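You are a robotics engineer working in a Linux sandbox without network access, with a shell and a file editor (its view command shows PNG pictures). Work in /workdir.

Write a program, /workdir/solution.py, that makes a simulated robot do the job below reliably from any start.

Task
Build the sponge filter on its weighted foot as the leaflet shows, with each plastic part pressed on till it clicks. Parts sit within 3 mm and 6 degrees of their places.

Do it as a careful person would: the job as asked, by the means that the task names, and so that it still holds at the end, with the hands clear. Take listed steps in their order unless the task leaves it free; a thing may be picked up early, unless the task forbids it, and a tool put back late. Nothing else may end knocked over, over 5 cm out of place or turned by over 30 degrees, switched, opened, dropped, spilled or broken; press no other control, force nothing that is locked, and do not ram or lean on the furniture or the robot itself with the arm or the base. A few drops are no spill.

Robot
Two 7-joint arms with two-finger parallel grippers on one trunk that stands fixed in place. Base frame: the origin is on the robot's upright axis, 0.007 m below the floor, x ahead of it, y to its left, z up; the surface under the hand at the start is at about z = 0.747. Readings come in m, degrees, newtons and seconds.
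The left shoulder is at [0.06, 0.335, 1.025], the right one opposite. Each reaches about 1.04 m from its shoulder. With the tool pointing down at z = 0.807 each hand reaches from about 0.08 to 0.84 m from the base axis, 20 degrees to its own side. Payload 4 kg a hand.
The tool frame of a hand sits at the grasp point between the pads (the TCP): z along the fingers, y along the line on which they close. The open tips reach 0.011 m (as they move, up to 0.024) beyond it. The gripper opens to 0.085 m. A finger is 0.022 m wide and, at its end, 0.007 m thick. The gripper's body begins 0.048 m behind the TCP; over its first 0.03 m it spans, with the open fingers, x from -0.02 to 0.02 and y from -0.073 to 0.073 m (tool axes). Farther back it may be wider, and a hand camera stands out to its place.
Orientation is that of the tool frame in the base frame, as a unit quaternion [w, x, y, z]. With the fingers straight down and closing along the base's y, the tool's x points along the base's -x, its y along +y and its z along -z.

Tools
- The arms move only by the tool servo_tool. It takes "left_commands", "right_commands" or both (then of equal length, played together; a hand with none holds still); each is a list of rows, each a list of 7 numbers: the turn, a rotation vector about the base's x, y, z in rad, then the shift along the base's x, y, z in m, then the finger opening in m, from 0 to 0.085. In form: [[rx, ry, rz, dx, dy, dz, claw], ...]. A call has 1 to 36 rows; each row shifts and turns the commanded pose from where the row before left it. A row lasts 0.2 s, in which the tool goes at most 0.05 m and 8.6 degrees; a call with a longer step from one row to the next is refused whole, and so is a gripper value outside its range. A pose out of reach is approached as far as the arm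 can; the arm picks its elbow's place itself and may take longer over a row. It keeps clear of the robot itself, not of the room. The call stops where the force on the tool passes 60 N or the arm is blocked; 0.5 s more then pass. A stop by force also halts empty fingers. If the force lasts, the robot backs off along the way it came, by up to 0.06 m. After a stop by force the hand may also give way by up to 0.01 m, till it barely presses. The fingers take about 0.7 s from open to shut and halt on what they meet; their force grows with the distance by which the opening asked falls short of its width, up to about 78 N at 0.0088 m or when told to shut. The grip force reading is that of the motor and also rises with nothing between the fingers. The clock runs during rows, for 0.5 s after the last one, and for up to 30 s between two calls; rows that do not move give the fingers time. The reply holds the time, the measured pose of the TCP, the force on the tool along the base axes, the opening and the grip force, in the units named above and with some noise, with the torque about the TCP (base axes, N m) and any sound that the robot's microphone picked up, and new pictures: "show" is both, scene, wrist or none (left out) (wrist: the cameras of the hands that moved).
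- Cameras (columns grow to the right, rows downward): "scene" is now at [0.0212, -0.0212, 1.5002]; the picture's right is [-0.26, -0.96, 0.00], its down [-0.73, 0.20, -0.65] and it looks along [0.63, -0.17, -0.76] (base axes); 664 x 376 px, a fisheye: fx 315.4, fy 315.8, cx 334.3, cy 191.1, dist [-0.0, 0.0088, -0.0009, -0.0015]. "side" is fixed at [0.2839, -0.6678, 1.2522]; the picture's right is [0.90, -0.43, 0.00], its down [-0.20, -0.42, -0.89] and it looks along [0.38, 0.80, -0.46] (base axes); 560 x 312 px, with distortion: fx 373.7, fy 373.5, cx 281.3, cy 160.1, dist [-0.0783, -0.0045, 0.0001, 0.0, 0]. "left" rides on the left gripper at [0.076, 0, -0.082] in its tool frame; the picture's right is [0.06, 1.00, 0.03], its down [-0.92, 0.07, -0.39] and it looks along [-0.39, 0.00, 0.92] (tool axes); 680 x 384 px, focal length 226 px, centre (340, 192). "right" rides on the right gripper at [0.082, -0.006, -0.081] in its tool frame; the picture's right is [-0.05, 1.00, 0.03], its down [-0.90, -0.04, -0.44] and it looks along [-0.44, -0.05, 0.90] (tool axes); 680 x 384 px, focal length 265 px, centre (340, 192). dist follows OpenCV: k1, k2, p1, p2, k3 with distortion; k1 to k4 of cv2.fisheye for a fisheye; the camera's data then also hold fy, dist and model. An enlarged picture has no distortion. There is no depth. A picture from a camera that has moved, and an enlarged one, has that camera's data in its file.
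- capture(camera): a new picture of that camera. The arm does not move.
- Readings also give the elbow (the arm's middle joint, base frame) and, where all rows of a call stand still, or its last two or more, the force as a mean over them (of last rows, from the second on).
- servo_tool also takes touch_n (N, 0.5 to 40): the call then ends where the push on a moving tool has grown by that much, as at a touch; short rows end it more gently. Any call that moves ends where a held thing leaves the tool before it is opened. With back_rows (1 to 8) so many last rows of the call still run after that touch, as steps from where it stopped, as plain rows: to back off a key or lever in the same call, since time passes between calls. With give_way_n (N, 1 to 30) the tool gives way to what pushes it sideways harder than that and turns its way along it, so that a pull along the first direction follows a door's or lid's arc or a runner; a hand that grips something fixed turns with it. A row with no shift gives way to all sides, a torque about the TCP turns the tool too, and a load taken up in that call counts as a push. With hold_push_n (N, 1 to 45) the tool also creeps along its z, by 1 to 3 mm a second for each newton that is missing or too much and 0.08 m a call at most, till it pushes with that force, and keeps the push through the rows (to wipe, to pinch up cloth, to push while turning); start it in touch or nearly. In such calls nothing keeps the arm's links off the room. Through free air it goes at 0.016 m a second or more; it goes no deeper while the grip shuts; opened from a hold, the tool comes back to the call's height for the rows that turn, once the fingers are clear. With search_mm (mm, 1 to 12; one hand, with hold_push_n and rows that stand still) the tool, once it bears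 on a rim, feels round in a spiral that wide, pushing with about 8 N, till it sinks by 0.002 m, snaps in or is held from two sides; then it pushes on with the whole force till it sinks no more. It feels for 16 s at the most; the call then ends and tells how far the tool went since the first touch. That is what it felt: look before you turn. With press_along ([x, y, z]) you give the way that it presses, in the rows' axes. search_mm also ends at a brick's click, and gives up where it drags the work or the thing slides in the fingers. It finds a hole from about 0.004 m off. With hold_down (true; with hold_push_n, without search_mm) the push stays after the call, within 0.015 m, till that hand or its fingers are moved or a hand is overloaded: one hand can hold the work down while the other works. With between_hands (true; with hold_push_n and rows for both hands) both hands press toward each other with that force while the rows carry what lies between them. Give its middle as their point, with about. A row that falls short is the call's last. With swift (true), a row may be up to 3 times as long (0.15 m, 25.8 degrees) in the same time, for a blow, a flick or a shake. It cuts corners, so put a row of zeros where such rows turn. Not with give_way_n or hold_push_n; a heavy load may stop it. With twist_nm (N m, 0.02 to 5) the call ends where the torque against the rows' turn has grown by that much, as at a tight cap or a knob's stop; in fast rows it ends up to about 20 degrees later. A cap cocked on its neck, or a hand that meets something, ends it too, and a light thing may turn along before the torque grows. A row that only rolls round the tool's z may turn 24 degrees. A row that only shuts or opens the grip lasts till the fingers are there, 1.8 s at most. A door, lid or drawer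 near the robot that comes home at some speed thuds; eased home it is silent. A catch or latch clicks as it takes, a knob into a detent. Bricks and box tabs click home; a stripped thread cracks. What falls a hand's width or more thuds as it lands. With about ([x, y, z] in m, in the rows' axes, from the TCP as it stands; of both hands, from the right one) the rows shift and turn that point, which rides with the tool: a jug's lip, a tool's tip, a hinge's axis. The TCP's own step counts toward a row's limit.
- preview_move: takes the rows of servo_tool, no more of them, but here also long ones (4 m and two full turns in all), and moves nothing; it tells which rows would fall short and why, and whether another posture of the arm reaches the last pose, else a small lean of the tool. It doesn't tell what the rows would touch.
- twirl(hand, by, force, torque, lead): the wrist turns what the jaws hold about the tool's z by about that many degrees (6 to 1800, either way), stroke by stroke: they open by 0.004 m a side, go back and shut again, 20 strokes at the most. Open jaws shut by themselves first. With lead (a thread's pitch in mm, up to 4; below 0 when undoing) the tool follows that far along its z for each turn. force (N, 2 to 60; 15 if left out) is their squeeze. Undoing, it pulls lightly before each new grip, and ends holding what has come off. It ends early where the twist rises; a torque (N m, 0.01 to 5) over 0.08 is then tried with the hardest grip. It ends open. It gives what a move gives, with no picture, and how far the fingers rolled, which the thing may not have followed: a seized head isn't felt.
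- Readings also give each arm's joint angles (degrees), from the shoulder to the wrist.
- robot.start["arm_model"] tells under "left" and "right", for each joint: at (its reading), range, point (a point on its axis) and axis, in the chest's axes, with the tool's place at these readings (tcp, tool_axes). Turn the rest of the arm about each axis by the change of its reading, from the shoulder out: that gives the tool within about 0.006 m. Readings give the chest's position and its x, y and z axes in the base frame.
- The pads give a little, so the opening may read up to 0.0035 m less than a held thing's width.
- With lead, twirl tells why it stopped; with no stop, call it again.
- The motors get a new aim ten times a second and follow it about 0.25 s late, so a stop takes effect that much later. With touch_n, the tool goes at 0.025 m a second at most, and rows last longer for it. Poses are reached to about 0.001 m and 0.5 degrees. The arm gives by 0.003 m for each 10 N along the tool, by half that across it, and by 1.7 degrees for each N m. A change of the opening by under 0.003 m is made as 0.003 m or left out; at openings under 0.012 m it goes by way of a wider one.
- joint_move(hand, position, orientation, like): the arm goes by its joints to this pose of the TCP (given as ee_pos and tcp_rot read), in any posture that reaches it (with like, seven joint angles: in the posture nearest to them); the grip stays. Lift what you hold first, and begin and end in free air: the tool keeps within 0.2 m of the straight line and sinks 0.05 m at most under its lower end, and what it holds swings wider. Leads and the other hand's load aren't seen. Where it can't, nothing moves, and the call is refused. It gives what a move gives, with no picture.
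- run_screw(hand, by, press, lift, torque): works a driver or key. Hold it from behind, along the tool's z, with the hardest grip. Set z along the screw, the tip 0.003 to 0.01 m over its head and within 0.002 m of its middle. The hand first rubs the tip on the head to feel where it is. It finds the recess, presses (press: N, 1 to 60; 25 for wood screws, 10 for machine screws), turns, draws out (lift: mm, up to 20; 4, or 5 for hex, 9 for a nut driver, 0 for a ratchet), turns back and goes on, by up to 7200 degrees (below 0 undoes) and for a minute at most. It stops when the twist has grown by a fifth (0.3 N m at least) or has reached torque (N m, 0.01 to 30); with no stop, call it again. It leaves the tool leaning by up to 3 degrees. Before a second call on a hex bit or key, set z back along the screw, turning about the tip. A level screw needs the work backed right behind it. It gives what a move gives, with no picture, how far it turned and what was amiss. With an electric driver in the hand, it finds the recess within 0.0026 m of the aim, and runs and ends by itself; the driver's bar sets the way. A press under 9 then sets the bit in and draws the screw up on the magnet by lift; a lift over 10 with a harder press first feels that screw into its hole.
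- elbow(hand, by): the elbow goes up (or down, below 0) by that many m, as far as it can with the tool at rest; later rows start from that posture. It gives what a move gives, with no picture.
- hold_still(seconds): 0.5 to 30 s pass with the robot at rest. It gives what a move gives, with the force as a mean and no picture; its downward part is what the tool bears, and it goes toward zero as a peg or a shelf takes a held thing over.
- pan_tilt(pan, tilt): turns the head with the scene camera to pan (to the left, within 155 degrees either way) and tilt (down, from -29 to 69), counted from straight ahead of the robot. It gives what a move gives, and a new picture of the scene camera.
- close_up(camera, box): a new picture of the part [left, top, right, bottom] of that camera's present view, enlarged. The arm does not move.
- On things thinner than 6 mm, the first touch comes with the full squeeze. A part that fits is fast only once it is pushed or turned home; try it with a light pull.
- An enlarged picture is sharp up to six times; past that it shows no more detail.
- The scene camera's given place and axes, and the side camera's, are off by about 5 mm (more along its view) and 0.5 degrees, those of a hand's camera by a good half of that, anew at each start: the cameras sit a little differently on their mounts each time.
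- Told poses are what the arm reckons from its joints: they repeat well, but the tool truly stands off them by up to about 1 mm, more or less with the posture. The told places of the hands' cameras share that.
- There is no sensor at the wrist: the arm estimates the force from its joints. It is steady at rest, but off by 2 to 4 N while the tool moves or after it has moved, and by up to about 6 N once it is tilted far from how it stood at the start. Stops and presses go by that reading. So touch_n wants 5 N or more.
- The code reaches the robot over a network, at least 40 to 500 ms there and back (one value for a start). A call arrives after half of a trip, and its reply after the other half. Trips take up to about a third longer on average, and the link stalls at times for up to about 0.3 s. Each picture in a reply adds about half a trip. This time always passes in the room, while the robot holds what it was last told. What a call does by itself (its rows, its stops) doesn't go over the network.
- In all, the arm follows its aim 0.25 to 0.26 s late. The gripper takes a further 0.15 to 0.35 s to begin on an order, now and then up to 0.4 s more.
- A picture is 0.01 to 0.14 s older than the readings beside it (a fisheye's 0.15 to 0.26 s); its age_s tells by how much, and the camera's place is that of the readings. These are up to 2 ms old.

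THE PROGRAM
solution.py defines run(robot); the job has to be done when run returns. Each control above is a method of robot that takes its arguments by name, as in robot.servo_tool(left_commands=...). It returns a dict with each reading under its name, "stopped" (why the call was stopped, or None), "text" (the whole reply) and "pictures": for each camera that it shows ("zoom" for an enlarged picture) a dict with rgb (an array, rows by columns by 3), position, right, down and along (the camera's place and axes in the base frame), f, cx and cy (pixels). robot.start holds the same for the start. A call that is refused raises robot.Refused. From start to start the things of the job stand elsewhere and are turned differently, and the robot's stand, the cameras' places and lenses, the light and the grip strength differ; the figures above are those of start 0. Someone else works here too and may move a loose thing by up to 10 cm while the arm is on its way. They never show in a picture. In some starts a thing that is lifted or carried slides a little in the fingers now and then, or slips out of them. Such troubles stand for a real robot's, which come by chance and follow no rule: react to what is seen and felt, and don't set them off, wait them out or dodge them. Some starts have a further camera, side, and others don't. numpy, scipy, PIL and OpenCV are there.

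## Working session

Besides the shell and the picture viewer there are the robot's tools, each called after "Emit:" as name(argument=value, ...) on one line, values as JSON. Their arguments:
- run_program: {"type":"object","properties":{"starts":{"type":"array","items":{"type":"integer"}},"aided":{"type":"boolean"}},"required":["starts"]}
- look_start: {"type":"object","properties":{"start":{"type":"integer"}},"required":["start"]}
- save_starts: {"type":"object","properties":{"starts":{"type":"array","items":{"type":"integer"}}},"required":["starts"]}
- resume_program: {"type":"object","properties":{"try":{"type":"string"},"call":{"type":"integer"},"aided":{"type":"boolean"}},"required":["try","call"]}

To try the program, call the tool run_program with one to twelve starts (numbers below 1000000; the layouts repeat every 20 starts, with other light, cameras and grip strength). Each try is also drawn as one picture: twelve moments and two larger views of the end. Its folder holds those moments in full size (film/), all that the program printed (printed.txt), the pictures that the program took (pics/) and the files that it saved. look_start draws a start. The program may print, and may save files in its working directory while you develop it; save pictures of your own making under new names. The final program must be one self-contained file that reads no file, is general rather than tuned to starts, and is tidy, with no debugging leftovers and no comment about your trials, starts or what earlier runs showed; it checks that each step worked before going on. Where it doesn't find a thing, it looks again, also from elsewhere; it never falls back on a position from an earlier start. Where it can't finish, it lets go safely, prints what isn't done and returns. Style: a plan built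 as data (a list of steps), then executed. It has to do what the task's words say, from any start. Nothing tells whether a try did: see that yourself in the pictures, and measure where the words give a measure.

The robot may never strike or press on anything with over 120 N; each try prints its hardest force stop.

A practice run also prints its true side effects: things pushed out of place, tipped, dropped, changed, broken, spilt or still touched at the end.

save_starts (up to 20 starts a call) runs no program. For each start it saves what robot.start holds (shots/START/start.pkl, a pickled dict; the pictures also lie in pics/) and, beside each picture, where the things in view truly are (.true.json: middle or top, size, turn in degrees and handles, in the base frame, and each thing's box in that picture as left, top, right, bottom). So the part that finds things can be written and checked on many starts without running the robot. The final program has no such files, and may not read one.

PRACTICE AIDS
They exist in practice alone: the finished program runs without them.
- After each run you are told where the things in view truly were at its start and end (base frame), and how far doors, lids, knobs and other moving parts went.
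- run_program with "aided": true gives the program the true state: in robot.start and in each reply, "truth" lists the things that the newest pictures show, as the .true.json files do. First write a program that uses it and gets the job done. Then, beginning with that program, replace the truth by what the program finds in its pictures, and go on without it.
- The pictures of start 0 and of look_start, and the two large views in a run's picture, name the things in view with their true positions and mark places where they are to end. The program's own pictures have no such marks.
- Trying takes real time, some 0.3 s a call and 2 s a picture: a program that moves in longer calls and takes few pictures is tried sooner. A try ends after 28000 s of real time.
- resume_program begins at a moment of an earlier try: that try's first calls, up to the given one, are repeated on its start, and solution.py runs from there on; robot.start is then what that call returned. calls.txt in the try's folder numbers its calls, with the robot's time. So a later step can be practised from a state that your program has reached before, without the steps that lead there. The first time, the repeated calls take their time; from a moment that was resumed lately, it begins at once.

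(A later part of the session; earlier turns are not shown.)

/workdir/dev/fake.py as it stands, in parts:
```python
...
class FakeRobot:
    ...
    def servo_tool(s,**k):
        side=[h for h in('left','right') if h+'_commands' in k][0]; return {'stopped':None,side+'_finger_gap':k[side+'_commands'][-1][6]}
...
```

```bash
cd /workdir && cat dev/src/90_building.py dev/src/30_things.py
```

```text
# ---------------------------------------------------------------- building

ATTEMPTS = 8
TURN_OVERS = 3
HOVER = 4 * MM
ENTRY = 5 * MM
HOME_WITHIN = 2.5 * MM
GENTLE_FORCE, CLICK_FORCE = 10, 50
PULL_FORCE, HOLD_FORCE = 60, 47


class Builder:
    def __init__(self, robot):
        self.link, self.scene = Link(robot), Scene()
        self.hands = left, right = [Hand(self.link, self.scene, side) for side in ("left", "right")]
        left.other, right.other = right, left
        self.surveyor = Surveyor(self.link, self.scene, self.hands)
        self.tried, self.turn_overs = [], 0

    def persist(self, action):
        """Do the action; after a setback, free the hands and try it anew."""
        for attempts_left in reversed(range(ATTEMPTS)):
            try:
                return action()
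            except Setback as setback:
                print(f"Setback: {setback}.")
                self.free_hands()
                if not attempts_left:
                    raise

    def free_hands(self):
        for hand in self.hands:
            with suppress(Setback):
                if hand.load:
                    hand.glide(hand.raised(hand.pose))
                    self.set_down(hand, hand.load.source)
            with suppress(Setback):
                if hand.load:
                    hand.feel_down_to(hand.pose.shifted((self.scene.level - hand.pose.p[2]) * Z))
                    self.let_go(hand)
                hand.glide(hand.raised(hand.pose))

    def withdraw(self):
        for hand in self.hands * 2:
            with suppress(Setback):
                hand.park()

    def perform(self, step):
        """Put the step's part on, and see and hear that it is home. Tells whether it is.

        If it sits home and yet won't click, and the part under it could be on by its wrong end, it is taken off
        again, so that the step before can be done anew.
        """
        scene, part, clicks, onlooker = self.scene, step.part, None, None

        def attempt():
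            nonlocal clicks, onlooker
            pose = onlooker and Watcher(scene, onlooker, step).inspect()
            if pose is None:
                grasp = self.turn_over(step) if part is scene.socket else self.fetch(step)
                clicks, onlooker = self.link.clicks, grasp.hand.other
                pose = self.mount(step, grasp)
            for pushes_left in reversed(range(3)):
                if pose is None:
                    raise Setback(f"the {part.name} is not on the filter")
                scene.measured[part] = scene.foot @ pose
                seated, clicked = pose.p[2] < step.seat + HOME_WITHIN, self.link.clicks > clicks
                if not clicked and (angle_between(Z, pose.z) > 7 or np.linalg.norm(level_part(pose.p)) > 4 * MM):
                    self.move_aside([part])
                    raise Setback(f"the {part.name} sat askew on the filter")
                if seated and (clicked or not step.clicks):
                    scene.add(step, pose)
                    return True
                if pushes_left:
                    pose = self.push(step, pose)
            if not (seated and scene.socket.reversible and self.turn_overs < TURN_OVERS):
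                raise Setback(f"the {part.name} does not go home")
            self.move_aside([part])
            self.turn_overs += 1
            return False

        return self.persist(attempt)

    # into the hand

    def mounting_grasp(self, step, hands, poses, slants=MOUNTING_SLANTS, pull=0):
        seats = [self.scene.foot @ Pose(turn(Z, yaw), step.seat * Z) for yaw in range(0, 360, 10)]
        return plan_grasp(self.scene, hands, step.part, poses, slants, lambda pose: seats,
                          step.mouth - step.seat + 0.03, self.tried, pull)

    def fetch(self, step):
        """Take the part in a grasp with which it can be put on. Where there is none, first make room."""
        scene, part = self.scene, step.part
        for _ in range(3):
            self.surveyor.locate(part)
            if grasp := self.mounting_grasp(step, self.hands, alike_poses(part, scene.measured[part])):
                self.pick(grasp)
                return grasp
            self.move_aside([part, *scene.neighbours(part, 0.06)])
        raise Setback(f"there is no way to take the {part.name}")

    def move_aside(self, parts):
        """Set the first of these parts that can be taken down on a free spot."""
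        scene = self.scene
        spots = scene.free_spots()
        for part in filter(scene.measured.get, parts):
            def goals_from(pose):
                tilt = angle_between(Z, pose.z)
                rests = [rest[0] for rest in part.rests] + [180] * part.reversible
                R = pose.tilted_to(min(rests, key=lambda rest: abs(rest - tilt)))
                return [part.shape.centred(turn(Z, yaw) @ R, spot + (part.shape.rest_height(R) + MM) * Z)
                        for spot in spots for yaw in range(0, 360, 30)]

            poses = alike_poses(part, scene.measured[part])
            if grasp := plan_grasp(scene, self.hands, part, poses, ANY_SLANTS, goals_from, 0.06, self.tried):
                self.pick(grasp)
                grasp.hand.load.source = grasp.goal
                return self.set_down(grasp.hand, grasp.goal)
        raise Setback(f"there is no room to take the {parts[0].name}")

    def take_hold(self, grasp, posture=None):
        hand, part, tool = grasp.hand, grasp.part, grasp.tool
        self.tried.append(grasp)
        hand.grip(grasp.opening)
        rise = hand.raised(tool).p - tool.p
        hand.travel(tool.shifted(rise), posture)
        pose = self.surveyor.look_again(hand, part, grasp.pose)
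        hand.glide((pose @ grasp.hold).shifted(rise))
        if not hand.feel_down_to(pose @ grasp.hold):
            raise Setback(f"something is in the way to the {part.name}")
        pose = self.surveyor.look_again(hand, part, pose)
        if not hand.is_at(pose @ grasp.hold, 6 * MM):
            raise Setback(f"the {part.name} is not between the fingers")
        hand.glide(Pose(hand.pose.R, pose @ grasp.hold.p))
        hand.close_on(part, grasp.width)
        hand.load = Load(part, grasp.hold.inverse, grasp.width, grasp.opening, hand.pose @ grasp.hold.inverse)

    def pick(self, grasp):
        hand = grasp.hand
        hand.other.park()
        self.take_hold(grasp)
        self.scene.forget(grasp.part)
        hand.glide(hand.raised(hand.pose))
        hand.check_load()

    def turn_over(self, step):
        """Pull the step's part off the filter, which the other hand holds down, to put it on by its other end.

        The nearer arm pulls, with its elbow out to the side: that way two joints of its shoulder share the load.
        """
        scene, part = self.scene, step.part
        hand = self.surveyor.hand_for(scene.foot.p)
        hand.park()
        Watcher(scene, hand.other, step)
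        poses = [scene.foot @ scene.built[part] @ part.end_for_end @ Pose(turn(Z, spin)) for spin in range(0, 15, 3)]
        hand.arm.swivel = 65 * hand.outward
        try:
            grasp = self.mounting_grasp(step, [hand], poses, TURNING_SLANTS, PULL_FORCE)
            if grasp is None:
                raise Setback(f"there is no way to turn the {part.name} over")
            point = self.steady(hand.other, scene.fast[-2], heading_of(grasp.tool.z))
            self.take_hold(grasp, hand.arm.strongest_posture(grasp.tool)[1])
            hand.pull_off(point, PULL_FORCE, HOLD_FORCE)
            if hand.load:
                scene.remove_socket()
        finally:
            hand.arm.swivel = 0
            if hand.other.load:
                self.let_go(hand.other, 0.08)
        if not hand.load:
            raise Setback(f"the {part.name} does not come off")
        return grasp

    def steady(self, hand, part, across):
        """Take a part of the filter with a level hand, from across this heading. Gives the point between the pads."""
        pinch, pose = part.pinches[0], self.scene.foot @ self.scene.built[part]
        point, gap = pose @ ((pinch.low + pinch.high + 3) / 2 * MM * Z), pinch.width + 20
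        turns = [pointing(across - apart * hand.outward, 90) for apart in range(95, 180, 10)]
        _, tool = self.easiest_stance([hand], turns, gap, point, 0.012 * Z)
        hand.grip(gap * MM)
        hand.travel(hand.raised(tool))
        if not hand.feel_down_to(tool):
            raise Setback(f"something is in the way to the {part.name}")
        hand.grip(0)
        hand.load = Load(part, tool.inverse @ pose, pinch.width * MM, gap * MM, pose)
        return point

    def set_down(self, hand, pose):
        tool = pose @ hand.load.pose.inverse
        hand.travel(hand.raised(tool))
        hand.feel_down_to(tool)
        self.scene.measured[hand.load.part] = hand.pose @ hand.load.pose
        self.let_go(hand)

    def let_go(self, hand, back=0.045):
        """Open the fingers and draw them back from the part, then up."""
        opening, hand.load = hand.load.opening, None
        hand.grip(opening)
        hand.glide(hand.pose.shifted(0.005 * Z - back * hand.pose.z))
        hand.glide(hand.raised(hand.pose))

    # from the hand onto the filter

    def approach(self, step, hand, tool):
        """Bring the hand into free air over this pose at the filter. Gives the other hand as its watcher."""
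        way = [tool.shifted(height * Z) @ hand.points() for height in (step.seat - step.mouth, 0, 0.05)]
        hand.travel(hand.raised(tool))
        return Watcher(self.scene, hand.other, step, heading_of(forward_of(tool)), way)

    def mount(self, step, grasp):
        """Put the held part on and press it home. Gives its pose on the foot as it is then seen."""
        hand, scene = grasp.hand, self.scene
        for attempts_left in reversed(range(4)):
            try:
                watcher = self.enter(step, hand, grasp.goal.R)
                break
            except Setback:
                if not (hand.load and attempts_left):
                    raise
                hand.glide(hand.raised(hand.pose))
        end = (hand.pose @ hand.load.pose).p
        depth = end[2] - scene.foot.p[2] - step.seat
        if step.clicks:
            hand.press(end, depth + 3 * MM, CLICK_FORCE, clench=True)
        else:
            hand.press(end, depth - 0.5 * MM, GENTLE_FORCE)
        scene.measured[step.part] = hand.pose @ hand.load.pose
        self.let_go(hand)
        return watcher.inspect()

    def enter(self, step, hand, R):
        """Bring the part, turned by R, in line with the filter and start it on. Gives the watcher."""
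        scene = self.scene

        def over():
            return Pose(R, scene.foot.p + (step.mouth + HOVER) * Z) @ hand.load.pose.inverse

        watcher = self.approach(step, hand, over())
        watcher.measure_load()
        home = over().shifted((step.seat - step.mouth) * Z)
        skin = gripper(round(hand.load.width / MM))[2].skin
        if scene.relief().clearance(skin @ home.R.T, home.p, 0)[0] < 0 or hand.arm.strain(home) == np.inf:
            raise Setback(f"the {step.part.name} has slid too far in the fingers")
        hand.glide(over().shifted(5 * MM * Z))
        for within in spaced(0.7 * MM, 1.6 * MM, 0.2 * MM):
            hand.glide(over())
            end = watcher.measure_load()
            in_line = np.linalg.norm(level_part(end)) < within and hand.is_at(over(), 2.5 * MM)
            if in_line or not hand.is_at(over(), 6 * MM):
                break
        if not in_line:
            raise Setback(f"the {step.part.name} does not come in line with the filter")
        clicks = self.link.clicks
        height = end[2] - hand.press(hand.pose @ hand.load.pose.p, end[2] + ENTRY, GENTLE_FORCE)
        if step.part.soft:
            height = watcher.measure_load()[2]
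        if (height > -ENTRY / 2 and self.link.clicks == clicks) or turn_between(hand.pose, over()) > 6:
            raise Setback(f"the {step.part.name} catches on the rim")
        return watcher

    def easiest_stance(self, hands, turns, gap, point, contact):
        """The hand and the tool's pose that bring this contact on the tool to the point with the least strain."""
        relief, body = self.scene.relief(), gripper(gap)[1].skin
        tools = [Pose(R, point - R @ contact) for R in turns]
        stances = [(hand.arm.strain(tool, tool.shifted(0.04 * Z)), hand, tool) for hand in hands for tool in tools
                   if relief.clearance(body @ tool.R.T, tool.p, 8)[0] > 6 * MM]
        strain, hand, tool = min(stances, key=first, default=(np.inf, None, None))
        if strain == np.inf:
            raise Setback("there is no room for the hand at the filter")
        return hand, tool

    def push(self, step, pose):
        """Push the part down from above, a ring on both sides of the core. Gives its pose as it is then seen."""
        top = self.scene.foot @ pose @ (step.part.shape.height * Z)
        gap, slant, inset = (32, 60, 0) if step.part in RINGS else (0, 90, 0.015)
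        contact = np.array([-0.011, 0, finger_reach(gap * MM) - inset])
        turns = [pointing(heading, slant) for heading in range(-90, 91, 10)]
        hand, tool = self.easiest_stance(self.hands, turns, gap, top + HOVER * Z, contact)
        hand.grip(gap * MM)
        watcher = self.approach(step, hand, tool)
        hand.travel(hand.raised(tool))
        hand.feel_down_to(tool)
        hand.press(top, HOVER + pose.p[2] - step.seat + 5 * MM, CLICK_FORCE if step.clicks else GENTLE_FORCE)
        hand.glide(hand.raised(hand.pose))
        return watcher.inspect()


def run(robot):
    builder, plan, done = Builder(robot), build_plan(RINGS), 0
    try:
        plan = build_plan(builder.persist(builder.surveyor.begin))
        while done < len(plan):
            name = plan[done].part.name
            if builder.perform(plan[done]):
                print(f"The {name} is home.")
                done += 1
            else:
                print(f"The {name} does not click; the part under it is turned over.")
                done -= 1
        print("The sponge filter is built.")
    except Setback as setback:
        print(f"Stopped, as {setback}. Not done: {', '.join(step.part.name for step in plan[done:])}.")
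    builder.withdraw()
# ---------------------------------------------------------------- the things of the job and the plan

@dataclass
class Pinch:
    """A hold for the pads: across this width, anywhere from low to high on the frame's z (all in mm)."""

    width: float
    low: float
    high: float
    azimuths: range = range(0, 360, 15)
    frame: Pose = Pose()


def by_the_ends(length):
    return Pinch(length, -4, 4, range(0, 360, 180), Pose(np.c_[-Y, Z, -X], Z * length * MM / 2))


@dataclass(eq=False)
class Thing:
    """Rests are the (tilt, spin) in which it can lie on a level; leans are those that an edge or a fall may add.

    Squeeze is by how much the opening asked falls short of its width when it is carried.
    """

    name: str
    shape: Shape
    colour: object
    rests: tuple
    leans: tuple = ()
    pinches: tuple = ()
    squeeze: float = 7 * MM
    round: bool = True
    reversible: bool = False
    soft: bool = False

    def turns(self, tilt, spin, step=12):
        if self.round:
            step /= max(np.sin(np.radians(tilt)), 1e-3)
        circuit = 180 if self.reversible and tilt % 90 == 0 else 360
        return [turn(Z, yaw) @ turn(Y, tilt) @ turn(Z, spin) for yaw in np.arange(0, circuit, step)]

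    @property
    def end_for_end(self):
        return Pose().turned(turn(X, 180), self.shape.middle)

    def forms(self, across):
        """The thing as it may look when it is gripped in this direction of its frame: a soft one goes oval."""
        along = np.cross(across, Z)
        strain = (0.3 * np.outer(along, along) - np.outer(across, across)) / (2 * self.shape.radius)
        ovals = [Pose(np.eye(3) + squash * MM * strain) for squash in (1.2, 2.4, 3.6) if self.soft]
        return [self, *(replace(self, shape=Shape(*self.shape.pieces_at(oval))) for oval in ovals)]


def ring(name, height, colour, **traits):
    shape = Shape(Round([(28.5, 0), (28.5, height)], [(13, 0), (13, height)]))
    return Thing(name, shape, colour, (UPRIGHT, LYING), ((15, 0),), (Pinch(57, 1, height - 1), by_the_ends(height)),
                 reversible=True, **traits)


UPRIGHT, LYING, UPSIDE_DOWN = (0, 0), (90, 0), (180, 0)
DARK = colour_within((-3, -0.7), (-0.14, 0.14), (-0.1, 0.22))
GREEN = colour_within((-2, -0.2), (-1.3, -0.25), (-0.9, -0.1))

FOOT = Thing("weighted foot", Shape(Round([(42, 0), (45, 3), (45, 11), (40, 16), (7, 16), (7, 27), (6, 28)])),
             colour_within((-3, -0.35), (-0.14, 0.1), (-0.02, 0.22)), (UPRIGHT,))
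CORE = Thing("slotted core", Shape(Round([(10.8, 0), (10.8, 99.2), (10, 100)], [(8, 0), (8, 100)])),
             GREEN, (UPRIGHT, LYING), pinches=(Pinch(21.6, 45, 98),))
CERAMIC = ring("ceramic ring", 20, colour_within((-0.3, 0.6), (0.02, 0.13), (-0.26, -0.09)))
COARSE = ring("coarse sponge", 36, colour_within((-2, 0), (-1.5, -0.4), (0.5, 1.2)), squeeze=2.9 * MM, soft=True)
FINE = ring("fine sponge", 28, DARK, squeeze=2.9 * MM, soft=True)
STONE = Thing("air stone", Shape(Round([(5, 0), (6, 1), (6, 29), (5, 30)])),
              colour_within((-1.2, 0.4), (-0.7, -0.28), (0.16, 0.44)), (UPRIGHT, LYING), ((72, 0),),
              (Pinch(12, 8, 29), by_the_ends(30)), reversible=True)
CAP = Thing("sponge cap",
            Shape(Round([(23, 0), (23, 4), (15, 4), (15, 29), (12, 32), (7.5, 32), (7.5, 41), (6.5, 42)], [(5.5, 42)])),
            GREEN, (UPRIGHT, (108, 0)), ((15, 0), (88, 0), (128, 0), UPSIDE_DOWN), (Pinch(30, 6, 29),),
            squeeze=3.6 * MM, soft=True)
TUBE = Thing("lift tube", Shape(Round([(10, 0), (10, 56)], [(8.5, 0), (8.5, 56)])),
             colour_within((-0.8, 0.4), (-0.55, -0.17), (-0.4, -0.06)), (LYING, UPRIGHT), ((76, 0),),
             (Pinch(20, 8, 54), by_the_ends(56)), reversible=True)
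SPOUT = Thing("outlet spout",
              Shape(Round([(13.5, 0), (13.5, 29.4), (11, 32), (4, 32), (4, 39), (3, 40)], [(11.5, 0)]),
                    Round([(7.75, 5), (7.75, 28.1)], [(5.75, 28.1)], Pose(turn(Y, 90), 20 * MM * Z))),
              DARK, ((90, 79), (90, -79), UPRIGHT),
              ((110, 80), (110, -80), (130, 75), (130, -75), (70, 80), (70, -80), (90, 180), (40, 0), (150, 0)),
              (Pinch(41.6, 14, 26, range(90, 360, 180), Pose(p=7.3 * MM * X)), Pinch(27, 1, 28), by_the_ends(40)),
              round=False)
INLET = Thing("air inlet", Shape(Round([(8, 0), (8, 13), (4, 15), (2.2, 15), (2.2, 20), (2.8, 20), (1.9, 26)], [(5.2, 0)])),
              colour_within((-2, 0.3), (0.5, 2), (-1.7, 0.5)), (LYING, UPRIGHT), ((70, 0), (115, 0)),
              (Pinch(16, 1, 13), by_the_ends(26)))
RINGS = CERAMIC, COARSE, FINE
PARTS = FOOT, COARSE, FINE, CERAMIC, CORE, CAP, SPOUT, TUBE, STONE, INLET

BOARD_HEIGHT = 9 * MM
BOARDS = tuple(Thing("board", Shape(Block((-80, -105, 0), (80, 105, 9)), grain=3 * MM),
                     colour_within((-1, -0.15), (0.13, 0.33), (-0.55, -0.1)), (UPRIGHT,), round=False, reversible=True)
               for _ in range(2))
PEGS = Shape(*(Round([(6.5, 9), (6.5, 17)], pose=Pose(p=(x, 0.073, 0))) for x in (-0.04, 0.04)))

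LEAFLET = Shape(Block((-210, 0, 0), (210, 3, 300)), grain=5 * MM)
LEAFLET_LEAN = 28
PANELS = np.array([(x, 0, z) for z in (225, 138, 51) for x in (-150, -50, 50, 150)]) * MM
RING_PANELS = 3, 4, 5


@dataclass
class Step:
    """A part goes on from above: its lower end meets the filter at the mouth and is home at the seat.

    Both are heights over the foot's underside.
    """

    part: Thing
    mouth: float
    seat: float
    clicks: bool


def build_plan(rings):
    """The leaflet's steps, with the rings in this order."""
    ring_seats = 16 * MM + np.cumsum([0] + [part.shape.height for part in rings])
    return [
        Step(CORE, 28 * MM, 16 * MM, clicks=True),
        *(Step(part, 116 * MM, seat, clicks=False) for part, seat in zip(rings, ring_seats)),
        Step(STONE, 116 * MM, 98 * MM, clicks=False),
        Step(CAP, 128 * MM, 101 * MM, clicks=True),
        Step(TUBE, 143 * MM, 133 * MM, clicks=True),
        Step(SPOUT, 189 * MM, 179 * MM, clicks=True),
        Step(INLET, 219 * MM, 211 * MM, clicks=True),
    ]
```

```bash
cd /workdir && cat dev/src/80_surveying.py dev/src/70_grasping.py
```

```text
# ---------------------------------------------------------------- looking round

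HEAD_TILT = 47
HEAD_TILES = (0.17, 0.65), (-0.25, 0.21), (-0.72, -0.21)


def shift_in(picture, shape, pose, slack, colour=None):
    """By how much, across the line of sight, the picture shows the shape off this pose."""
    middle, pixel = pose @ shape.middle, max(shape.reach / 90, 0.4 * MM)
    ray = unit(middle - picture.camera.p)
    aside = unit(np.cross(ray, picture.camera.y))
    offsets = offsets_within((slack, slack), pixel) @ [aside, np.cross(ray, aside)]
    return search(shape, [replace(picture, doubt=0)], middle, [pose.R], offsets, colour, pixel)[0][1].p - pose.p


class Surveyor:
    """Keeps the scene up to date with the cameras of the head and of the hands."""

    def __init__(self, link, scene, hands):
        self.link, self.scene, self.hands = link, scene, hands
        self.head_correction = Pose()

    def begin(self):
        """Find the leaflet, the foot and the table's height. Tells the order of the rings."""
        scene = self.scene
        if not scene.foot:
            for hand in self.hands:
                hand.calibrate()
            self.link.call("pan_tilt", pan=0, tilt=HEAD_TILT)
            self.locate_leaflet()
            sighting = self.locate(FOOT)
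            scene.foot = Pose(p=scene.measured[FOOT].p)
            scene.level = scene.foot.p[2]
            scene.forget(FOOT)
            if sighting.eye[0] < WORK_AREA[0][0]:
                seen = sighting.middle_when(FOOT, scene.foot.R, scene.level)
                self.head_correction = Pose(p=scene.foot @ FOOT.shape.middle - seen)
        picture = self.locate_leaflet()
        return read_ring_order(picture, scene.leaflet)

    def head_view(self):
        for hand in self.hands:
            hand.park()
        return View(self.link, "scene", self.head_correction, self.scene.bare, screens=self.hands[0].screens(), doubt=0.7 * MM)

    def views_ahead(self):
        yield self.head_view()
        for hand in self.hands:
            hand.travel(Pose(pointing(-15 * hand.outward, 80), (0.6, 0.25 * hand.outward, 1.0)))
            yield hand.view(MM)

    def locate_leaflet(self):
        """Find the leaflet and give a close-up of it."""
        scene = self.scene
        places = grid(spaced(0.6, 1.05, 0.008), spaced(-0.45, 0.45, 0.008), [scene.level])
        for view in self.views_ahead():
            pose = find_leaflet(view.close_up(grid((0.7, 1.1), (-0.55, 0.55), (scene.level, scene.level + 0.2))), places)
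            if pose:
                picture = view.around(pose @ LEAFLET.middle, 0.28)
                scene.leaflet = fitted_leaflet(picture, pose)
                return picture
        raise Setback("the leaflet is not to be seen")

    def overviews(self, wanted):
        """Sightings of the wanted thing: twice from the head, which notes all else too, then from one place after another."""
        scene = self.scene
        for count in (1, 3):
            view = self.head_view()
            table = TableMap([view.close_up(grid((0.4, 0.7, 1.0), tile, [scene.level])) for tile in HEAD_TILES], scene.level)
            if scene.foot:
                scene.follow_filter(table.chart)
            yield scene.take_in(table)[wanted][:count]
        for point in grid((0.6, 0.8, 0.45), (-0.2, 0.2, 0, -0.45, 0.45), [scene.level]):
            hand = self.hand_for(point)
            with suppress(Setback):
                hand.look_at(point, heading_of(point - hand.arm.shoulder), 60, distance=0.32)
                table = TableMap([hand.view(MM).whole.behind(*scene.screens())], scene.level)
                yield table.sightings(wanted)[:1]

    def hand_for(self, point):
        return min(self.hands, key=lambda hand: np.linalg.norm(point - hand.arm.shoulder))

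    def locate(self, thing):
        """Find the thing, and measure it and what stands near it. Gives the sighting that led to it."""
        scene, tried = self.scene, []
        for sightings in self.overviews(thing):
            for sighting in sightings:
                if sighting.score > 0.35 and sum(np.linalg.norm(sighting.pose.p - place) < 0.03 for place in tried) < 2:
                    tried.append(sighting.pose.p)
                    if self.measure(thing, sighting):
                        for other in scene.neighbours(thing, 0.06):
                            if other not in scene.measured and scene.foot:
                                self.measure(other, scene.sighted[other][0])
                        return sighting
        raise Setback(f"the {thing.name} is not to be found")

    def measure(self, thing, sighting):
        """Look at a sighted thing from two sides. Tells whether it is there."""
        scene, point = self.scene, sighting.pose @ thing.shape.middle
        scene.sighted[thing] = [sighting]
        hand, wholes, close_ups = self.hand_for(point), [], []
        try:
            for swing in (35, -35):
                hand.look_at(point, heading_of(point - hand.arm.shoulder) + swing * hand.outward, 55,
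                             apart=32 * len(wholes), unlike=wholes[0].camera.p if wholes else None)
                view = hand.view(1.5 * MM)
                wholes.append(view.whole.behind(*scene.screens()))
                close_ups.append(view.around(point, thing.shape.reach + 0.025).behind(*scene.screens()))
        except Setback:
            return False
        if not scene.measure(thing, close_ups):
            return False
        for other in scene.neighbours(thing, 0.12) if scene.foot else ():
            middle = scene.sighted[other][0].pose @ other.shape.middle
            if other not in scene.measured and all(angle_between(middle - p.camera.p, p.camera.z) < 50 for p in wholes):
                scene.measure(other, wholes)
        return True

    def look_again(self, hand, part, pose):
        """The pose of a part that the hand is about to take, as its camera now sees it."""
        picture = hand.view(0.7 * MM).around(pose @ part.shape.middle, part.shape.reach + 0.012)
        picture = picture.behind(*self.scene.screens(without=part))
        guesses = pose, pose.shifted(shift_in(picture, part.shape, pose, 8 * MM, part.colour))
        sure, pose = best_fit(part, guesses, [picture], shift=3 * MM, swing=1)
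        if sure < 0.3:
            raise Setback(f"the {part.name} is no longer where it was")
        return pose


class Watcher:
    """A free hand that looks on at a step from across the heading of the working hand, and keeps off that hand's way."""

    def __init__(self, scene, hand, step, across=None, way=()):
        self.scene, self.hand, self.step, self.way = scene, hand, step, way
        self.heading = -hand.outward * WORKING_HEADING if across is None else across - hand.outward * 115
        self.take_place()

    def take_place(self, unlike=None):
        """Go where the filter is in view, see that it stands where it did, and bring the view to agree with its place."""
        scene, shape, before, worker = self.scene, self.scene.filter_shape(), self.scene.foot.p, self.hand.other
        self.hand.look_at(before + self.step.mouth * Z, self.heading, 25, 0.24, 37, unlike, self.way)
        self.view = view = self.hand.view(0.7 * MM)
        held = [(worker.load.part.shape, worker.pose @ worker.load.pose)] if worker.load else []
        if not scene.follow_filter(replace(view.whole.behind(*held), doubt=MM)) or np.linalg.norm(scene.foot.p - before) > 0.012:
            raise Setback("the filter is not where it was")
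        picture = replace(view.around(scene.foot @ shape.middle, shape.reach + 0.015).behind(*held), doubt=0.01 * MM)
        rough = scene.foot.shifted(shift_in(picture, shape, scene.foot, 0.01))
        view.correction = view.correction.shifted(scene.foot.p - refine([Fit(shape, rough, MM, 0.01)], [picture])[0].pose.p)

    def pictures(self, points):
        """Close-ups of these points and of the filter's top, from here and from a second place."""
        points = np.vstack([points, self.scene.top + grid((-0.03, 0.03), (-0.03, 0.03), (-0.035, 0))])
        picture = replace(self.view.close_up(points), screens=self.hand.screens())
        self.take_place(unlike=picture.camera.p)
        return [picture, self.view.close_up(points)]

    def part_near(self, forms, guesses, pictures, least, **doubts):
        """The pose of the part, in one of its forms, near one of the guesses; None if its merit is under the least.

        It is fitted together with the filter's top, so that their places come out true against each other.
        """
        scene, socket = self.scene, self.scene.socket
        in_view = [picture.behind(*scene.screens()) for picture in pictures]
        sure, pose, part = max(((*best_fit(form, guesses, in_view, **doubts), form) for form in forms), key=first)
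        if sure < (least if colour_share(part, pose, in_view) > 0.25 else 0.48):
            return None
        rest = [(scene.filter_shape(without=socket), scene.foot)] if socket is not FOOT else []
        top, fit = refine([Fit(socket.shape, scene.foot @ scene.built[socket], 0.1 * MM, np.array([0.3, 0.3, 5])),
                           Fit(part.shape, pose, **doubts)], [picture.behind(*rest) for picture in pictures], 1.2 * MM)
        return fit.pose.shifted(scene.top - top.pose @ (socket.shape.height * Z))

    def measure_load(self):
        """See how the part sits in the working hand. Tells where its lower end is, from the mouth of the step."""
        hand, part = self.hand.other, self.step.part
        shape, tool, held = part.shape, hand.pose, hand.pose @ hand.load.pose
        middle = held @ shape.middle
        points = middle + 1.4 * (held @ shape.corners - middle)
        others, own = self.pictures(points), hand.view(2 * MM).close_up(points)
        in_view = [picture.behind(*self.scene.screens()) for picture in (own, *others)]
        turns = [turn(tool.y, angle) @ held.R for angle in spaced(-30, 30, np.degrees(1.2 * MM / shape.reach))]
        offsets = offsets_within((0.012, 0.004, 0.012), 0.6 * MM) @ tool.R.T
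        hits = [hit for drop in (0, 0.018) for hit in search(shape, in_view, middle - drop * Z, turns, offsets, part.colour, 0.6 * MM)]
        guesses = best_poses(hits, 3)
        own = replace(own.shifted(-shift_in(own, shape, guesses[0], 3 * MM, part.colour)), doubt=MM)
        pose = self.part_near(part.forms(hand.load.pose.inverse.y), guesses, [own, *others], 0.3,
                              shift=5 * MM, swing=np.array([0.5, 10, 0.5]), axes=tool.R)
        if pose is None:
            hand.check_load(by_feel=True)
            raise Setback(f"the {part.name} sits badly in the fingers")
        hand.load.pose = tool.inverse @ pose
        return pose.p - self.scene.foot.p - self.step.mouth * Z

    def inspect(self):
        """The pose of the part on the foot, be it in line or perched on top; None if it isn't on the filter."""
        scene, step, part, shape = self.scene, self.step, self.step.part, self.step.part.shape
        self.take_place()
        span = np.vstack([circle(shape.radius + 0.012, z, 8) for z in (step.seat - 0.01, step.mouth + shape.height)])
        pictures = self.pictures(scene.foot @ span)
        in_view = [picture.behind(*scene.screens()) for picture in pictures]
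        offsets = offsets_within((0.003, 0.003, 0.007), 0.5 * MM)
        hits = [search(shape, in_view, scene.foot @ shape.middle + height * Z, part.turns(*UPRIGHT), offsets, part.colour, 0.6 * MM)[0]
                for height in spaced(step.seat, step.mouth, 0.012)]
        turns = [R for tilt in range(12, 91, 13) for R in part.turns(tilt, 0)]
        perched = search(shape, in_view, scene.foot @ (step.mouth * Z + shape.middle / 2), turns,
                         offsets_within((0.018, 0.018, 0.025), MM), part.colour, MM)
        pose = self.part_near([part], best_poses(hits, 3) + best_poses(perched, 4), pictures, SURE, swing=10)
        return pose and scene.foot.inverse @ pose
# ---------------------------------------------------------------- choosing a grasp

MOUNTING_SLANTS = 30, 45, 55, 65, 75, 83, 90, 100
TURNING_SLANTS = 100, 105, 110
ANY_SLANTS = range(-180, 180, 15)
GRIP_DEPTHS = 2, 3, 4, 5, 6, 7, 8, 10, 12, 15, 18
WORKING_HEADING = 50


@dataclass
class Grasp:
    """The hand takes the part from its pose to its goal; hold is the tool's pose in the part's frame."""

    cost: float
    hand: Hand
    part: Thing
    pose: Pose
    hold: Pose
    width: float
    opening: float
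    goal: Pose

    @property
    def tool(self):
        return self.pose @ self.hold


def holds(pinch, slants):
    """Turns of the tool in the part's frame, each with places for the TCP and how poorly the pads bear there."""
    heights, depths = grid(np.arange(pinch.low - 4, pinch.high + 7, 2.0), GRIP_DEPTHS).T[..., None]
    along = np.linspace(pinch.low, pinch.high, 60) - heights
    for slant in slants:
        inward = depths + along * np.cos(np.radians(slant))
        bearing = (abs(along * np.sin(np.radians(slant))) < 10.5) & (inward > 1.5) & (inward < 36)
        length, depth = bearing.mean(1) * (pinch.high - pinch.low), (inward * bearing).sum(1) / bearing.sum(1).clip(1)
        costs = 8 * (1 - length / 18).clip(0) ** 2 + 10 * (1 - depth / 12).clip(0) ** 2
        for azimuth in pinch.azimuths:
            R = pinch.frame.R @ pointing(azimuth, slant)
            places = pinch.frame @ (heights * MM * Z) + (depths * MM - finger_reach(pinch.width * MM)) * R[:, 2]
            yield R, places[length > 4], costs[length > 4]


def crowding(relief, rest_of_relief, width, opening, R, places):
    """How cramped a hand, turned by R, is at each place as it closes from the opening to the width (both in mm).

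    The rest of the relief is what is left of it without the part. Where the hand would touch, the cost is infinite.
    """
    fingers, body, closed = (shape.skin @ R.T for shape in (*gripper(opening)[:2], gripper(width)[0]))
    costs = np.full(len(places), np.inf)
    tight = relief.clearance(fingers, places, 2)
    free = tight > 0.7 * MM
    if free.any():
        easy, bulk = relief.clearance(fingers, places[free], 5), relief.clearance(body, places[free], 8)
        closing = rest_of_relief.clearance(closed, places[free], 2)
        costs[free] = np.where((bulk > 3 * MM) & (closing > 0.4 * MM), 2 * (easy < 0) + (1 - bulk / 0.02).clip(0)
                               + (1 - np.minimum(tight[free], closing) / (3 * MM)).clip(0), np.inf)
    return costs


def alike_poses(part, pose):
    """The poses in which the part looks the same; a round part is spun so that its -x is its upper side."""
    poses = [pose, pose @ part.end_for_end] if part.reversible else [pose]
    if not part.round:
        return poses
    return [Pose(turn(Z, heading_of(pose.z)) @ turn(Y, angle_between(Z, pose.z)), pose.p) for pose in poses]


def forward_of(tool):
    """The level direction in which a hand with its camera on top faces."""
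    return unit(level_part(tool.x + tool.z))


def plan_grasp(scene, hands, part, poses, slants, goals_from, rise, tried, pull=0):
    """The best grasp that takes the part from one of these poses to one of its goals, entered from this far above; or None.

    Grasps like those that were tried on it before count as worse, and so do those in which the arm
    falls short of this upward pull.
    """
    relief, rest_of_relief = scene.relief(), scene.relief(without=part)
    picks = []
    for hand, pose, pinch in itertools.product(hands, poses, part.pinches):
        for R, places, costs in holds(pinch, slants):
            tool = pose @ Pose(R, places.mean(0))
            if tool.z[2] > -0.15 or abs(tool.y[2]) > 0.55:
                continue
            strain = 0.5 * hand.arm.strain(tool, tool.shifted(0.07 * Z)) + 15 * tool.y[2] ** 2
            strain += sum(grasp.part is part and grasp.hand is hand and turn_between(grasp.tool, tool) < 35 for grasp in tried) ** 2
            strain += pull and max(pull - hand.arm.strongest_posture(tool)[0], 0) / 2
            for spare, extra in ((14, 0), (8, 1)) if strain < np.inf else ():
                gaps = round(pinch.width), round(pinch.width) + spare
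                total = costs + strain + extra + crowding(relief, rest_of_relief, *gaps, tool.R, pose @ places)
                if total.min() < np.inf:
                    picks.append((total.min(), hand, pose, pinch, gaps, R, places[total < np.inf], total[total < np.inf]))
    grasps = []
    for least, hand, pose, pinch, gaps, R, places, costs in sorted(picks, key=first):
        if any(grasp.cost < least + 0.5 for grasp in grasps):
            break
        for goal in goals_from(pose):
            tool = goal @ Pose(R, places.mean(0))
            aside = heading_of(forward_of(tool)) + hand.outward * WORKING_HEADING
            if abs(aside) < 100 and abs(tool.y[2]) < 0.55:
                strain = (0.5 * hand.arm.strain(tool, tool.shifted(rise * Z)) + (aside / 30) ** 2 + 2 * tool.z[2] ** 2
                          + (turn_between(pose, goal) / 150) ** 2)
                if strain < np.inf:
                    total = costs + strain + crowding(rest_of_relief, rest_of_relief, *gaps, tool.R, goal @ places)
                    grasp = Grasp(total.min(), hand, part, pose, Pose(R, places[total.argmin()]),
                                  pinch.width * MM, gaps[1] * MM, goal)
                    if grasp.cost + hand.arm.strain(grasp.tool, grasp.tool.shifted(0.07 * Z), goal @ grasp.hold) < np.inf:
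                        grasps.append(grasp)
    return min(grasps, key=attrgetter("cost"), default=None)
```

```bash
cd /workdir && cat dev/debug.py | cut -c1-220 | sed -n 1,200p | grep -n "check_load\|def wrap\|def g\|_LIMIT"
```

```text
31:    def g(*a, **k):
54:    if _S["sb"] > _LIMIT: raise RuntimeError("too many setbacks")
55:_LIMIT = 25
97:_wrap(Hand, "check_load", None, lambda s: log(" check gap %.1f of %.1f asked %.1f F %.0f" % (s.reading("finger_gap") / MM, s.load.width / MM, s.opening / MM, s.reading("gripper_force"))))
105:    except Exception: log("CRASH", "limit" if _S.get("sb", 0) > _LIMIT else traceback.format_exc()[-900:]); print("CRASH")
```

```bash
cd /workdir && for d in runs/043_* runs/040_*; do echo "## $d"; awk '/===== sponge cap/{f=1} /===== lift tube/{f=0} f' $d/log.txt | grep -E "check|left the tool|SETBACK|Setback" | sed -E 's/ +/ /g; s/servo_tool stopped in//; s/: the held thing//; s/; heard None//' | cut -c1-70 | tr '\n' '|' | cut -c1-400; echo; done
```

```text
## runs/043_start55
 817.1 check gap 26.0 of 30.0 asked 26.4 F 4|

## runs/043_start56
 972.2 !  row 2 (left hand) left the tool| 976.3 !  row 2 (left hand) left the tool| 980.2 !  row 2 (left hand) left the tool| 982.1 !  row 4 (left hand) left the tool| 982.1 check gap 23.5 of 30.0 asked 23.0 F 1| 983.7 check gap 22.7 of 30.0 asked 23.0 F 0| hand.check_load(by_feel=True)|

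## runs/043_start57
 838.9 !  row 2 (right hand) left the tool| 843.5 check gap 26.5 of 30.0 asked 25.8 F 3|

## runs/043_start58
 866.0 check gap 26.8 of 30.0 asked 25.9 F 4|

## runs/043_start59
1031.6 check gap 26.4 of 30.0 asked 26.4 F 3|

## runs/043_start60
 845.3 check gap 26.4 of 30.0 asked 25.7 F 3|

## runs/043_start61
 880.8 check gap 26.2 of 30.0 asked 25.6 F 2|

## runs/043_start62
 948.9 check gap 26.8 of 30.0 asked 25.9 F 1|

## runs/043_start63
 873.1 check gap 26.8 of 30.0 asked 26.4 F 4|

## runs/043_start64
 845.6 !  row 2 (right hand) left the tool| 849.2 !  row 2 (right hand) left the tool| 852.8 !  row 2 (right hand) left the tool| 856.4 !  row 2 (right hand) left the tool| 860.1 !  row 2 (right hand) left the tool| 866.8 !  row 2 (right hand) left the tool| 868.3 !  row 3 (right hand) left the tool| 868.3 check gap 28.8 of 30.0 asked 25.1 F 1| 869.4 check gap 24.8 of 30.0 asked 25.1 F 0| hand.che

## runs/043_start65
 846.8 check gap 26.5 of 30.0 asked 25.3 F 2|

## runs/043_start66
 842.9 check gap 26.8 of 30.0 asked 26.4 F 3|

## runs/040_start22
 780.1 check gap 26.8 of 30.0 asked 26.4 F 2|

## runs/040_start34
 782.7 check gap 26.7 of 30.0 asked 26.4 F 2|

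## runs/040_start36
 776.9 !  row 2 (left hand) left the tool| 784.2 !  row 2 (left hand) left the tool| 786.3 !  row 3 (left hand) left the tool| 786.3 check gap 24.8 of 30.0 asked 22.8 F 4| 787.3 check gap 24.8 of 30.0 asked 22.8 F 5|

## runs/040_start39
 865.3 check gap 26.5 of 30.0 asked 26.4 F 2|

## runs/040_start48
 774.6 check gap 26.6 of 30.0 asked 26.4 F 2|

## runs/040_start49
 761.2 check gap 26.3 of 30.0 asked 26.1 F 2|

## runs/040_start51
 957.0 check gap 26.8 of 30.0 asked 26.4 F 2|

## runs/040_start52
 898.0 !  row 2 (left hand) left the tool| 913.5 check gap 26.0 of 30.0 asked 24.2 F 7|

## runs/040_start53
 895.5 check gap 26.8 of 30.0 asked 25.7 F 2|

## runs/040_start54
 925.4 !  row 2 (left hand) left the tool| 934.3 check gap 25.2 of 30.0 asked 22.9 F 6|
```

```bash
cd /workdir && ls runs/043_start64 | head -80 | tr '\n' ' '; echo; awk '$0 ~ /8[2-6][0-9]\.[0-9]/' runs/043_start64/calls.txt | cut -c1-220 | head -60; sed -n 1,60p dev/debug.py | cut -c1-240
```

```text
calls.txt d001_map.jpg d002_meas_weighted_foot.jpg d003_map.jpg d004_meas_slotted_core.jpg d005_meas_board.jpg d006_scene.pkl d007_again.jpg d008_again.jpg d009_at_slotted_core.jpg d010_at_slotted_core.jpg d011_at_slotted_core.jpg d012_at_slotted_core.jpg d013_map.jpg d014_meas_ceramic_ring.jpg d015_meas_board.jpg d016_scene.pkl d017_again.jpg d018_again.jpg d019_at_ceramic_ring.jpg d020_at_ceramic_ring.jpg d021_at_ceramic_ring.jpg d022_at_ceramic_ring.jpg d023_map.jpg d024_meas_coarse_sponge.jpg d025_meas_board.jpg d026_scene.pkl d027_again.jpg d028_again.jpg d029_at_coarse_sponge.jpg d030_at_coarse_sponge.jpg d031_at_coarse_sponge.jpg d032_at_coarse_sponge.jpg d033_map.jpg d034_meas_fine_sponge.jpg d035_meas_board.jpg d036_scene.pkl d037_again.jpg d038_again.jpg d039_at_fine_sponge.jpg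 d040_at_fine_sponge.jpg d041_at_fine_sponge.jpg d042_at_fine_sponge.jpg d043_at_fine_sponge.jpg d044_at_fine_sponge.jpg d045_map.jpg d046_meas_air_stone.jpg d047_meas_board.jpg d048_scene.pkl d049_again.jpg d050_again.jpg d051_at_air_stone.jpg d052_at_air_stone.jpg d053_at_air_stone.jpg d054_map.jpg d055_meas_sponge_cap.jpg d056_meas_board.jpg d057_scene.pkl d058_again.jpg d059_again.jpg d060_at_sponge_cap.jpg film film.png log.txt pics printed.txt solution.py 
512 821.3 s joint_move
513 821.4 s capture
514 821.6 s close_up
515 834.7 s servo_tool
516 836.9 s joint_move
517 837.1 s capture
518 837.3 s close_up
519 839.1 s servo_tool
520 842.0 s servo_tool
521 842.1 s capture
522 842.4 s close_up
523 843.5 s servo_tool
524 845.6 s servo_tool
525 847.1 s servo_tool
526 849.2 s servo_tool
527 850.7 s servo_tool
528 852.8 s servo_tool
529 854.2 s servo_tool
530 856.4 s servo_tool
531 857.9 s servo_tool
532 860.1 s servo_tool
533 861.6 s servo_tool
534 863.2 s servo_tool
535 864.8 s servo_tool
536 866.8 s servo_tool
537 868.3 s servo_tool
538 868.5 s capture
539 869.4 s servo_tool
540 869.5 s capture


# ================================================================ DEBUG (dev builds only)
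import pickle, time, traceback
np.set_printoptions(precision=1, suppress=True, linewidth=200)
_LOG = open("log.txt", "w"); _S = dict(n=0, T={}, t=0, link=None, depth=0)
_NAMES = {"weighted foot": "weighted filter foot"}
def log(*a): print("%6.1f" % _S["t"], *a, file=_LOG, flush=True)
def _draw(P, items, tag):
    im = (255 * np.clip(P.image * 150 / 255, 0, 1) ** .7).astype("uint8")[..., ::-1].copy()
    for s, pose in items:
        _, px, _ = P.outline(s, pose, 7 / P.scale(pose @ s.middle))
        for u in px: cv2.circle(im, tuple(np.round(u * 16).astype(int)), 12, (255, 0, 255), -1, cv2.LINE_AA, 4)
    return im
def _save(Ps, items, tag, extra=None):
    _S["n"] += 1; name = "d%03d_%s" % (_S["n"], tag.replace(" ", "_"))
    ims = [_draw(P, items, tag) for P in Ps]
    ims = [cv2.resize(im, (round(im.shape[1] * 384 / im.shape[0]), 384), interpolation=cv2.INTER_AREA) if len(ims) > 1 else im for im in ims]
    cv2.imwrite(name + ".jpg", np.hstack(ims))
    return name
def _raw(P): return dict(image=np.float16(P.image), camera=(P.camera.R, P.camera.p), f=P.f, centre=P.centre, doubt=P.doubt)
def _err(thing, pose):
    t = _S["T"].get(_NAMES.get(thing.name, thing.name))
    if thing in BOARDS and "tube board" in _S["T"]: t = min((v for k, v in _S["T"].items() if k.endswith("board")), key=lambda v: np.linalg.norm(v["centre"] - pose.p))
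    return "" if t is None else "err%s tilt %.1f/%d" % ((pose @ thing.shape.middle - t["centre"]) / MM, angle_between(Z, pose.z), t["tilt"])
def _rel(thing):
    T = _S["T"]; t = T.get(thing.name); f = T.get("weighted filter foot")
    return "" if not (t and f) else "TRUE%s %d foot%s %d" % ((np.array(t["centre"]) - f["centre"]) / MM + Z * (14 - t["size"][2] * 500), t["tilt"], f["centre"], f["tilt"])
def _wrap(owner, name, after=None, before=None):
    f = owner[name] if isinstance(owner, dict) else getattr(owner, name)
    def g(*a, **k):
        if before: before(*a, **k)
        t = time.process_time(); r = f(*a, **k); _S["dt"] = time.process_time() - t
        if after:
            try: after(r, *a, **k)
            except Exception: log("DEBUGERR", traceback.format_exc().splitlines()[-1])
        return r
    if isinstance(owner, dict): owner[name] = g
    else: setattr(owner, name, g)
def _call(r, s, name, **k):
    _S["t"] = r.get("time", _S["t"]) or _S["t"]
    for t in r.get("truth") or []: _S["T"][t["name"]] = t
    if r.get("stopped") or r.get("heard"): log("   !", name, str(r.get("stopped"))[:60], "heard", r.get("heard"))
    if name == "joint_move":
        d = np.abs(np.array(r[k["hand"] + "_joint angles"]) - k["like"]).max()
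        log("   jm", k["hand"], np.round(k["position"] * 1000), np.round(k["like"]), "OFF %d" % d if d > 8 else "")
    if name == "servo_tool" and _S.get("press"):
        h, p0 = _S["press"]; w = p0.way_to(h.pose)
        log("   pr", w[3:] / MM, np.degrees(w[:3]), h.reading("contact_force"), h.reading("finger_gap"), h.reading("gripper_force"))
_wrap(Link, "call", _call)
_init = Setback.__init__
def _sb(s, *a):
    _init(s, *a); log("   jm refused" if "refused" in a[0] else "SETBACK " + a[0]); _S["sb"] = _S.get("sb", 0) + ("refused" not in a[0]) + 3 * ("to be found" in a[0])
    if _S["sb"] > _LIMIT: raise RuntimeError("too many setbacks")
_LIMIT = 25
Setback.__init__ = _sb
def _bf(r, thing, *a, **k): _S["merit"] = r[0]; _S["pose"] = r[1]
_wrap(globals(), "best_fit", _bf)
def _mp(r, thing, sighting, pictures, level):
    n = _save(pictures, [(thing.shape, _S["pose"])], "meas " + thing.name) if r is None or pictures[0].f > 300 or thing in BOARDS else ""
```

```bash
cd /workdir && sed -i 's/_wrap(Hand, "check_load", None, lambda s: log/_wrap(Hand, "check_load", None, lambda s, **k: log/' dev/debug.py && cat > solution.py <<'EOF'
import numpy as np
def run(robot):
    side='right'
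    def cap(r):
        for t in r.get('truth') or []:
            if t['name']=='sponge cap': return np.round(np.array(t['centre'])*1000,1), t['tilt']
    def go(tag,rows):
        r=robot.servo_tool(**{side+'_commands':rows})
        print(tag,'t %.1f gap %.1f F %.1f z %.1f'%(r['time'],r[side+'_finger_gap']*1000,r[side+'_gripper_force'],r[side+'_ee_pos'][2]*1000),r['stopped'])
        return r
    def grip(o,n=2): return go('grip %.1f'%(o*1000),[[0,0,0,0,0,0,o]]*n)
    for a in (.0264,.0264,.025,.024,.023):
        grip(a); grip(a); grip(a); grip(.044)
    for a in (.0264,.025):
        grip(a,1); grip(a,1); grip(.044)
    for a in (.0264,.025):
        grip(.032); grip(a); grip(a); grip(.044)
    for a in (.0264,.025):
        go('ramp',[[0,0,0,0,0,0,o] for o in np.linspace(.041,a,6)]); grip(a); grip(.044)
EOF
```

```text
(no output)
```

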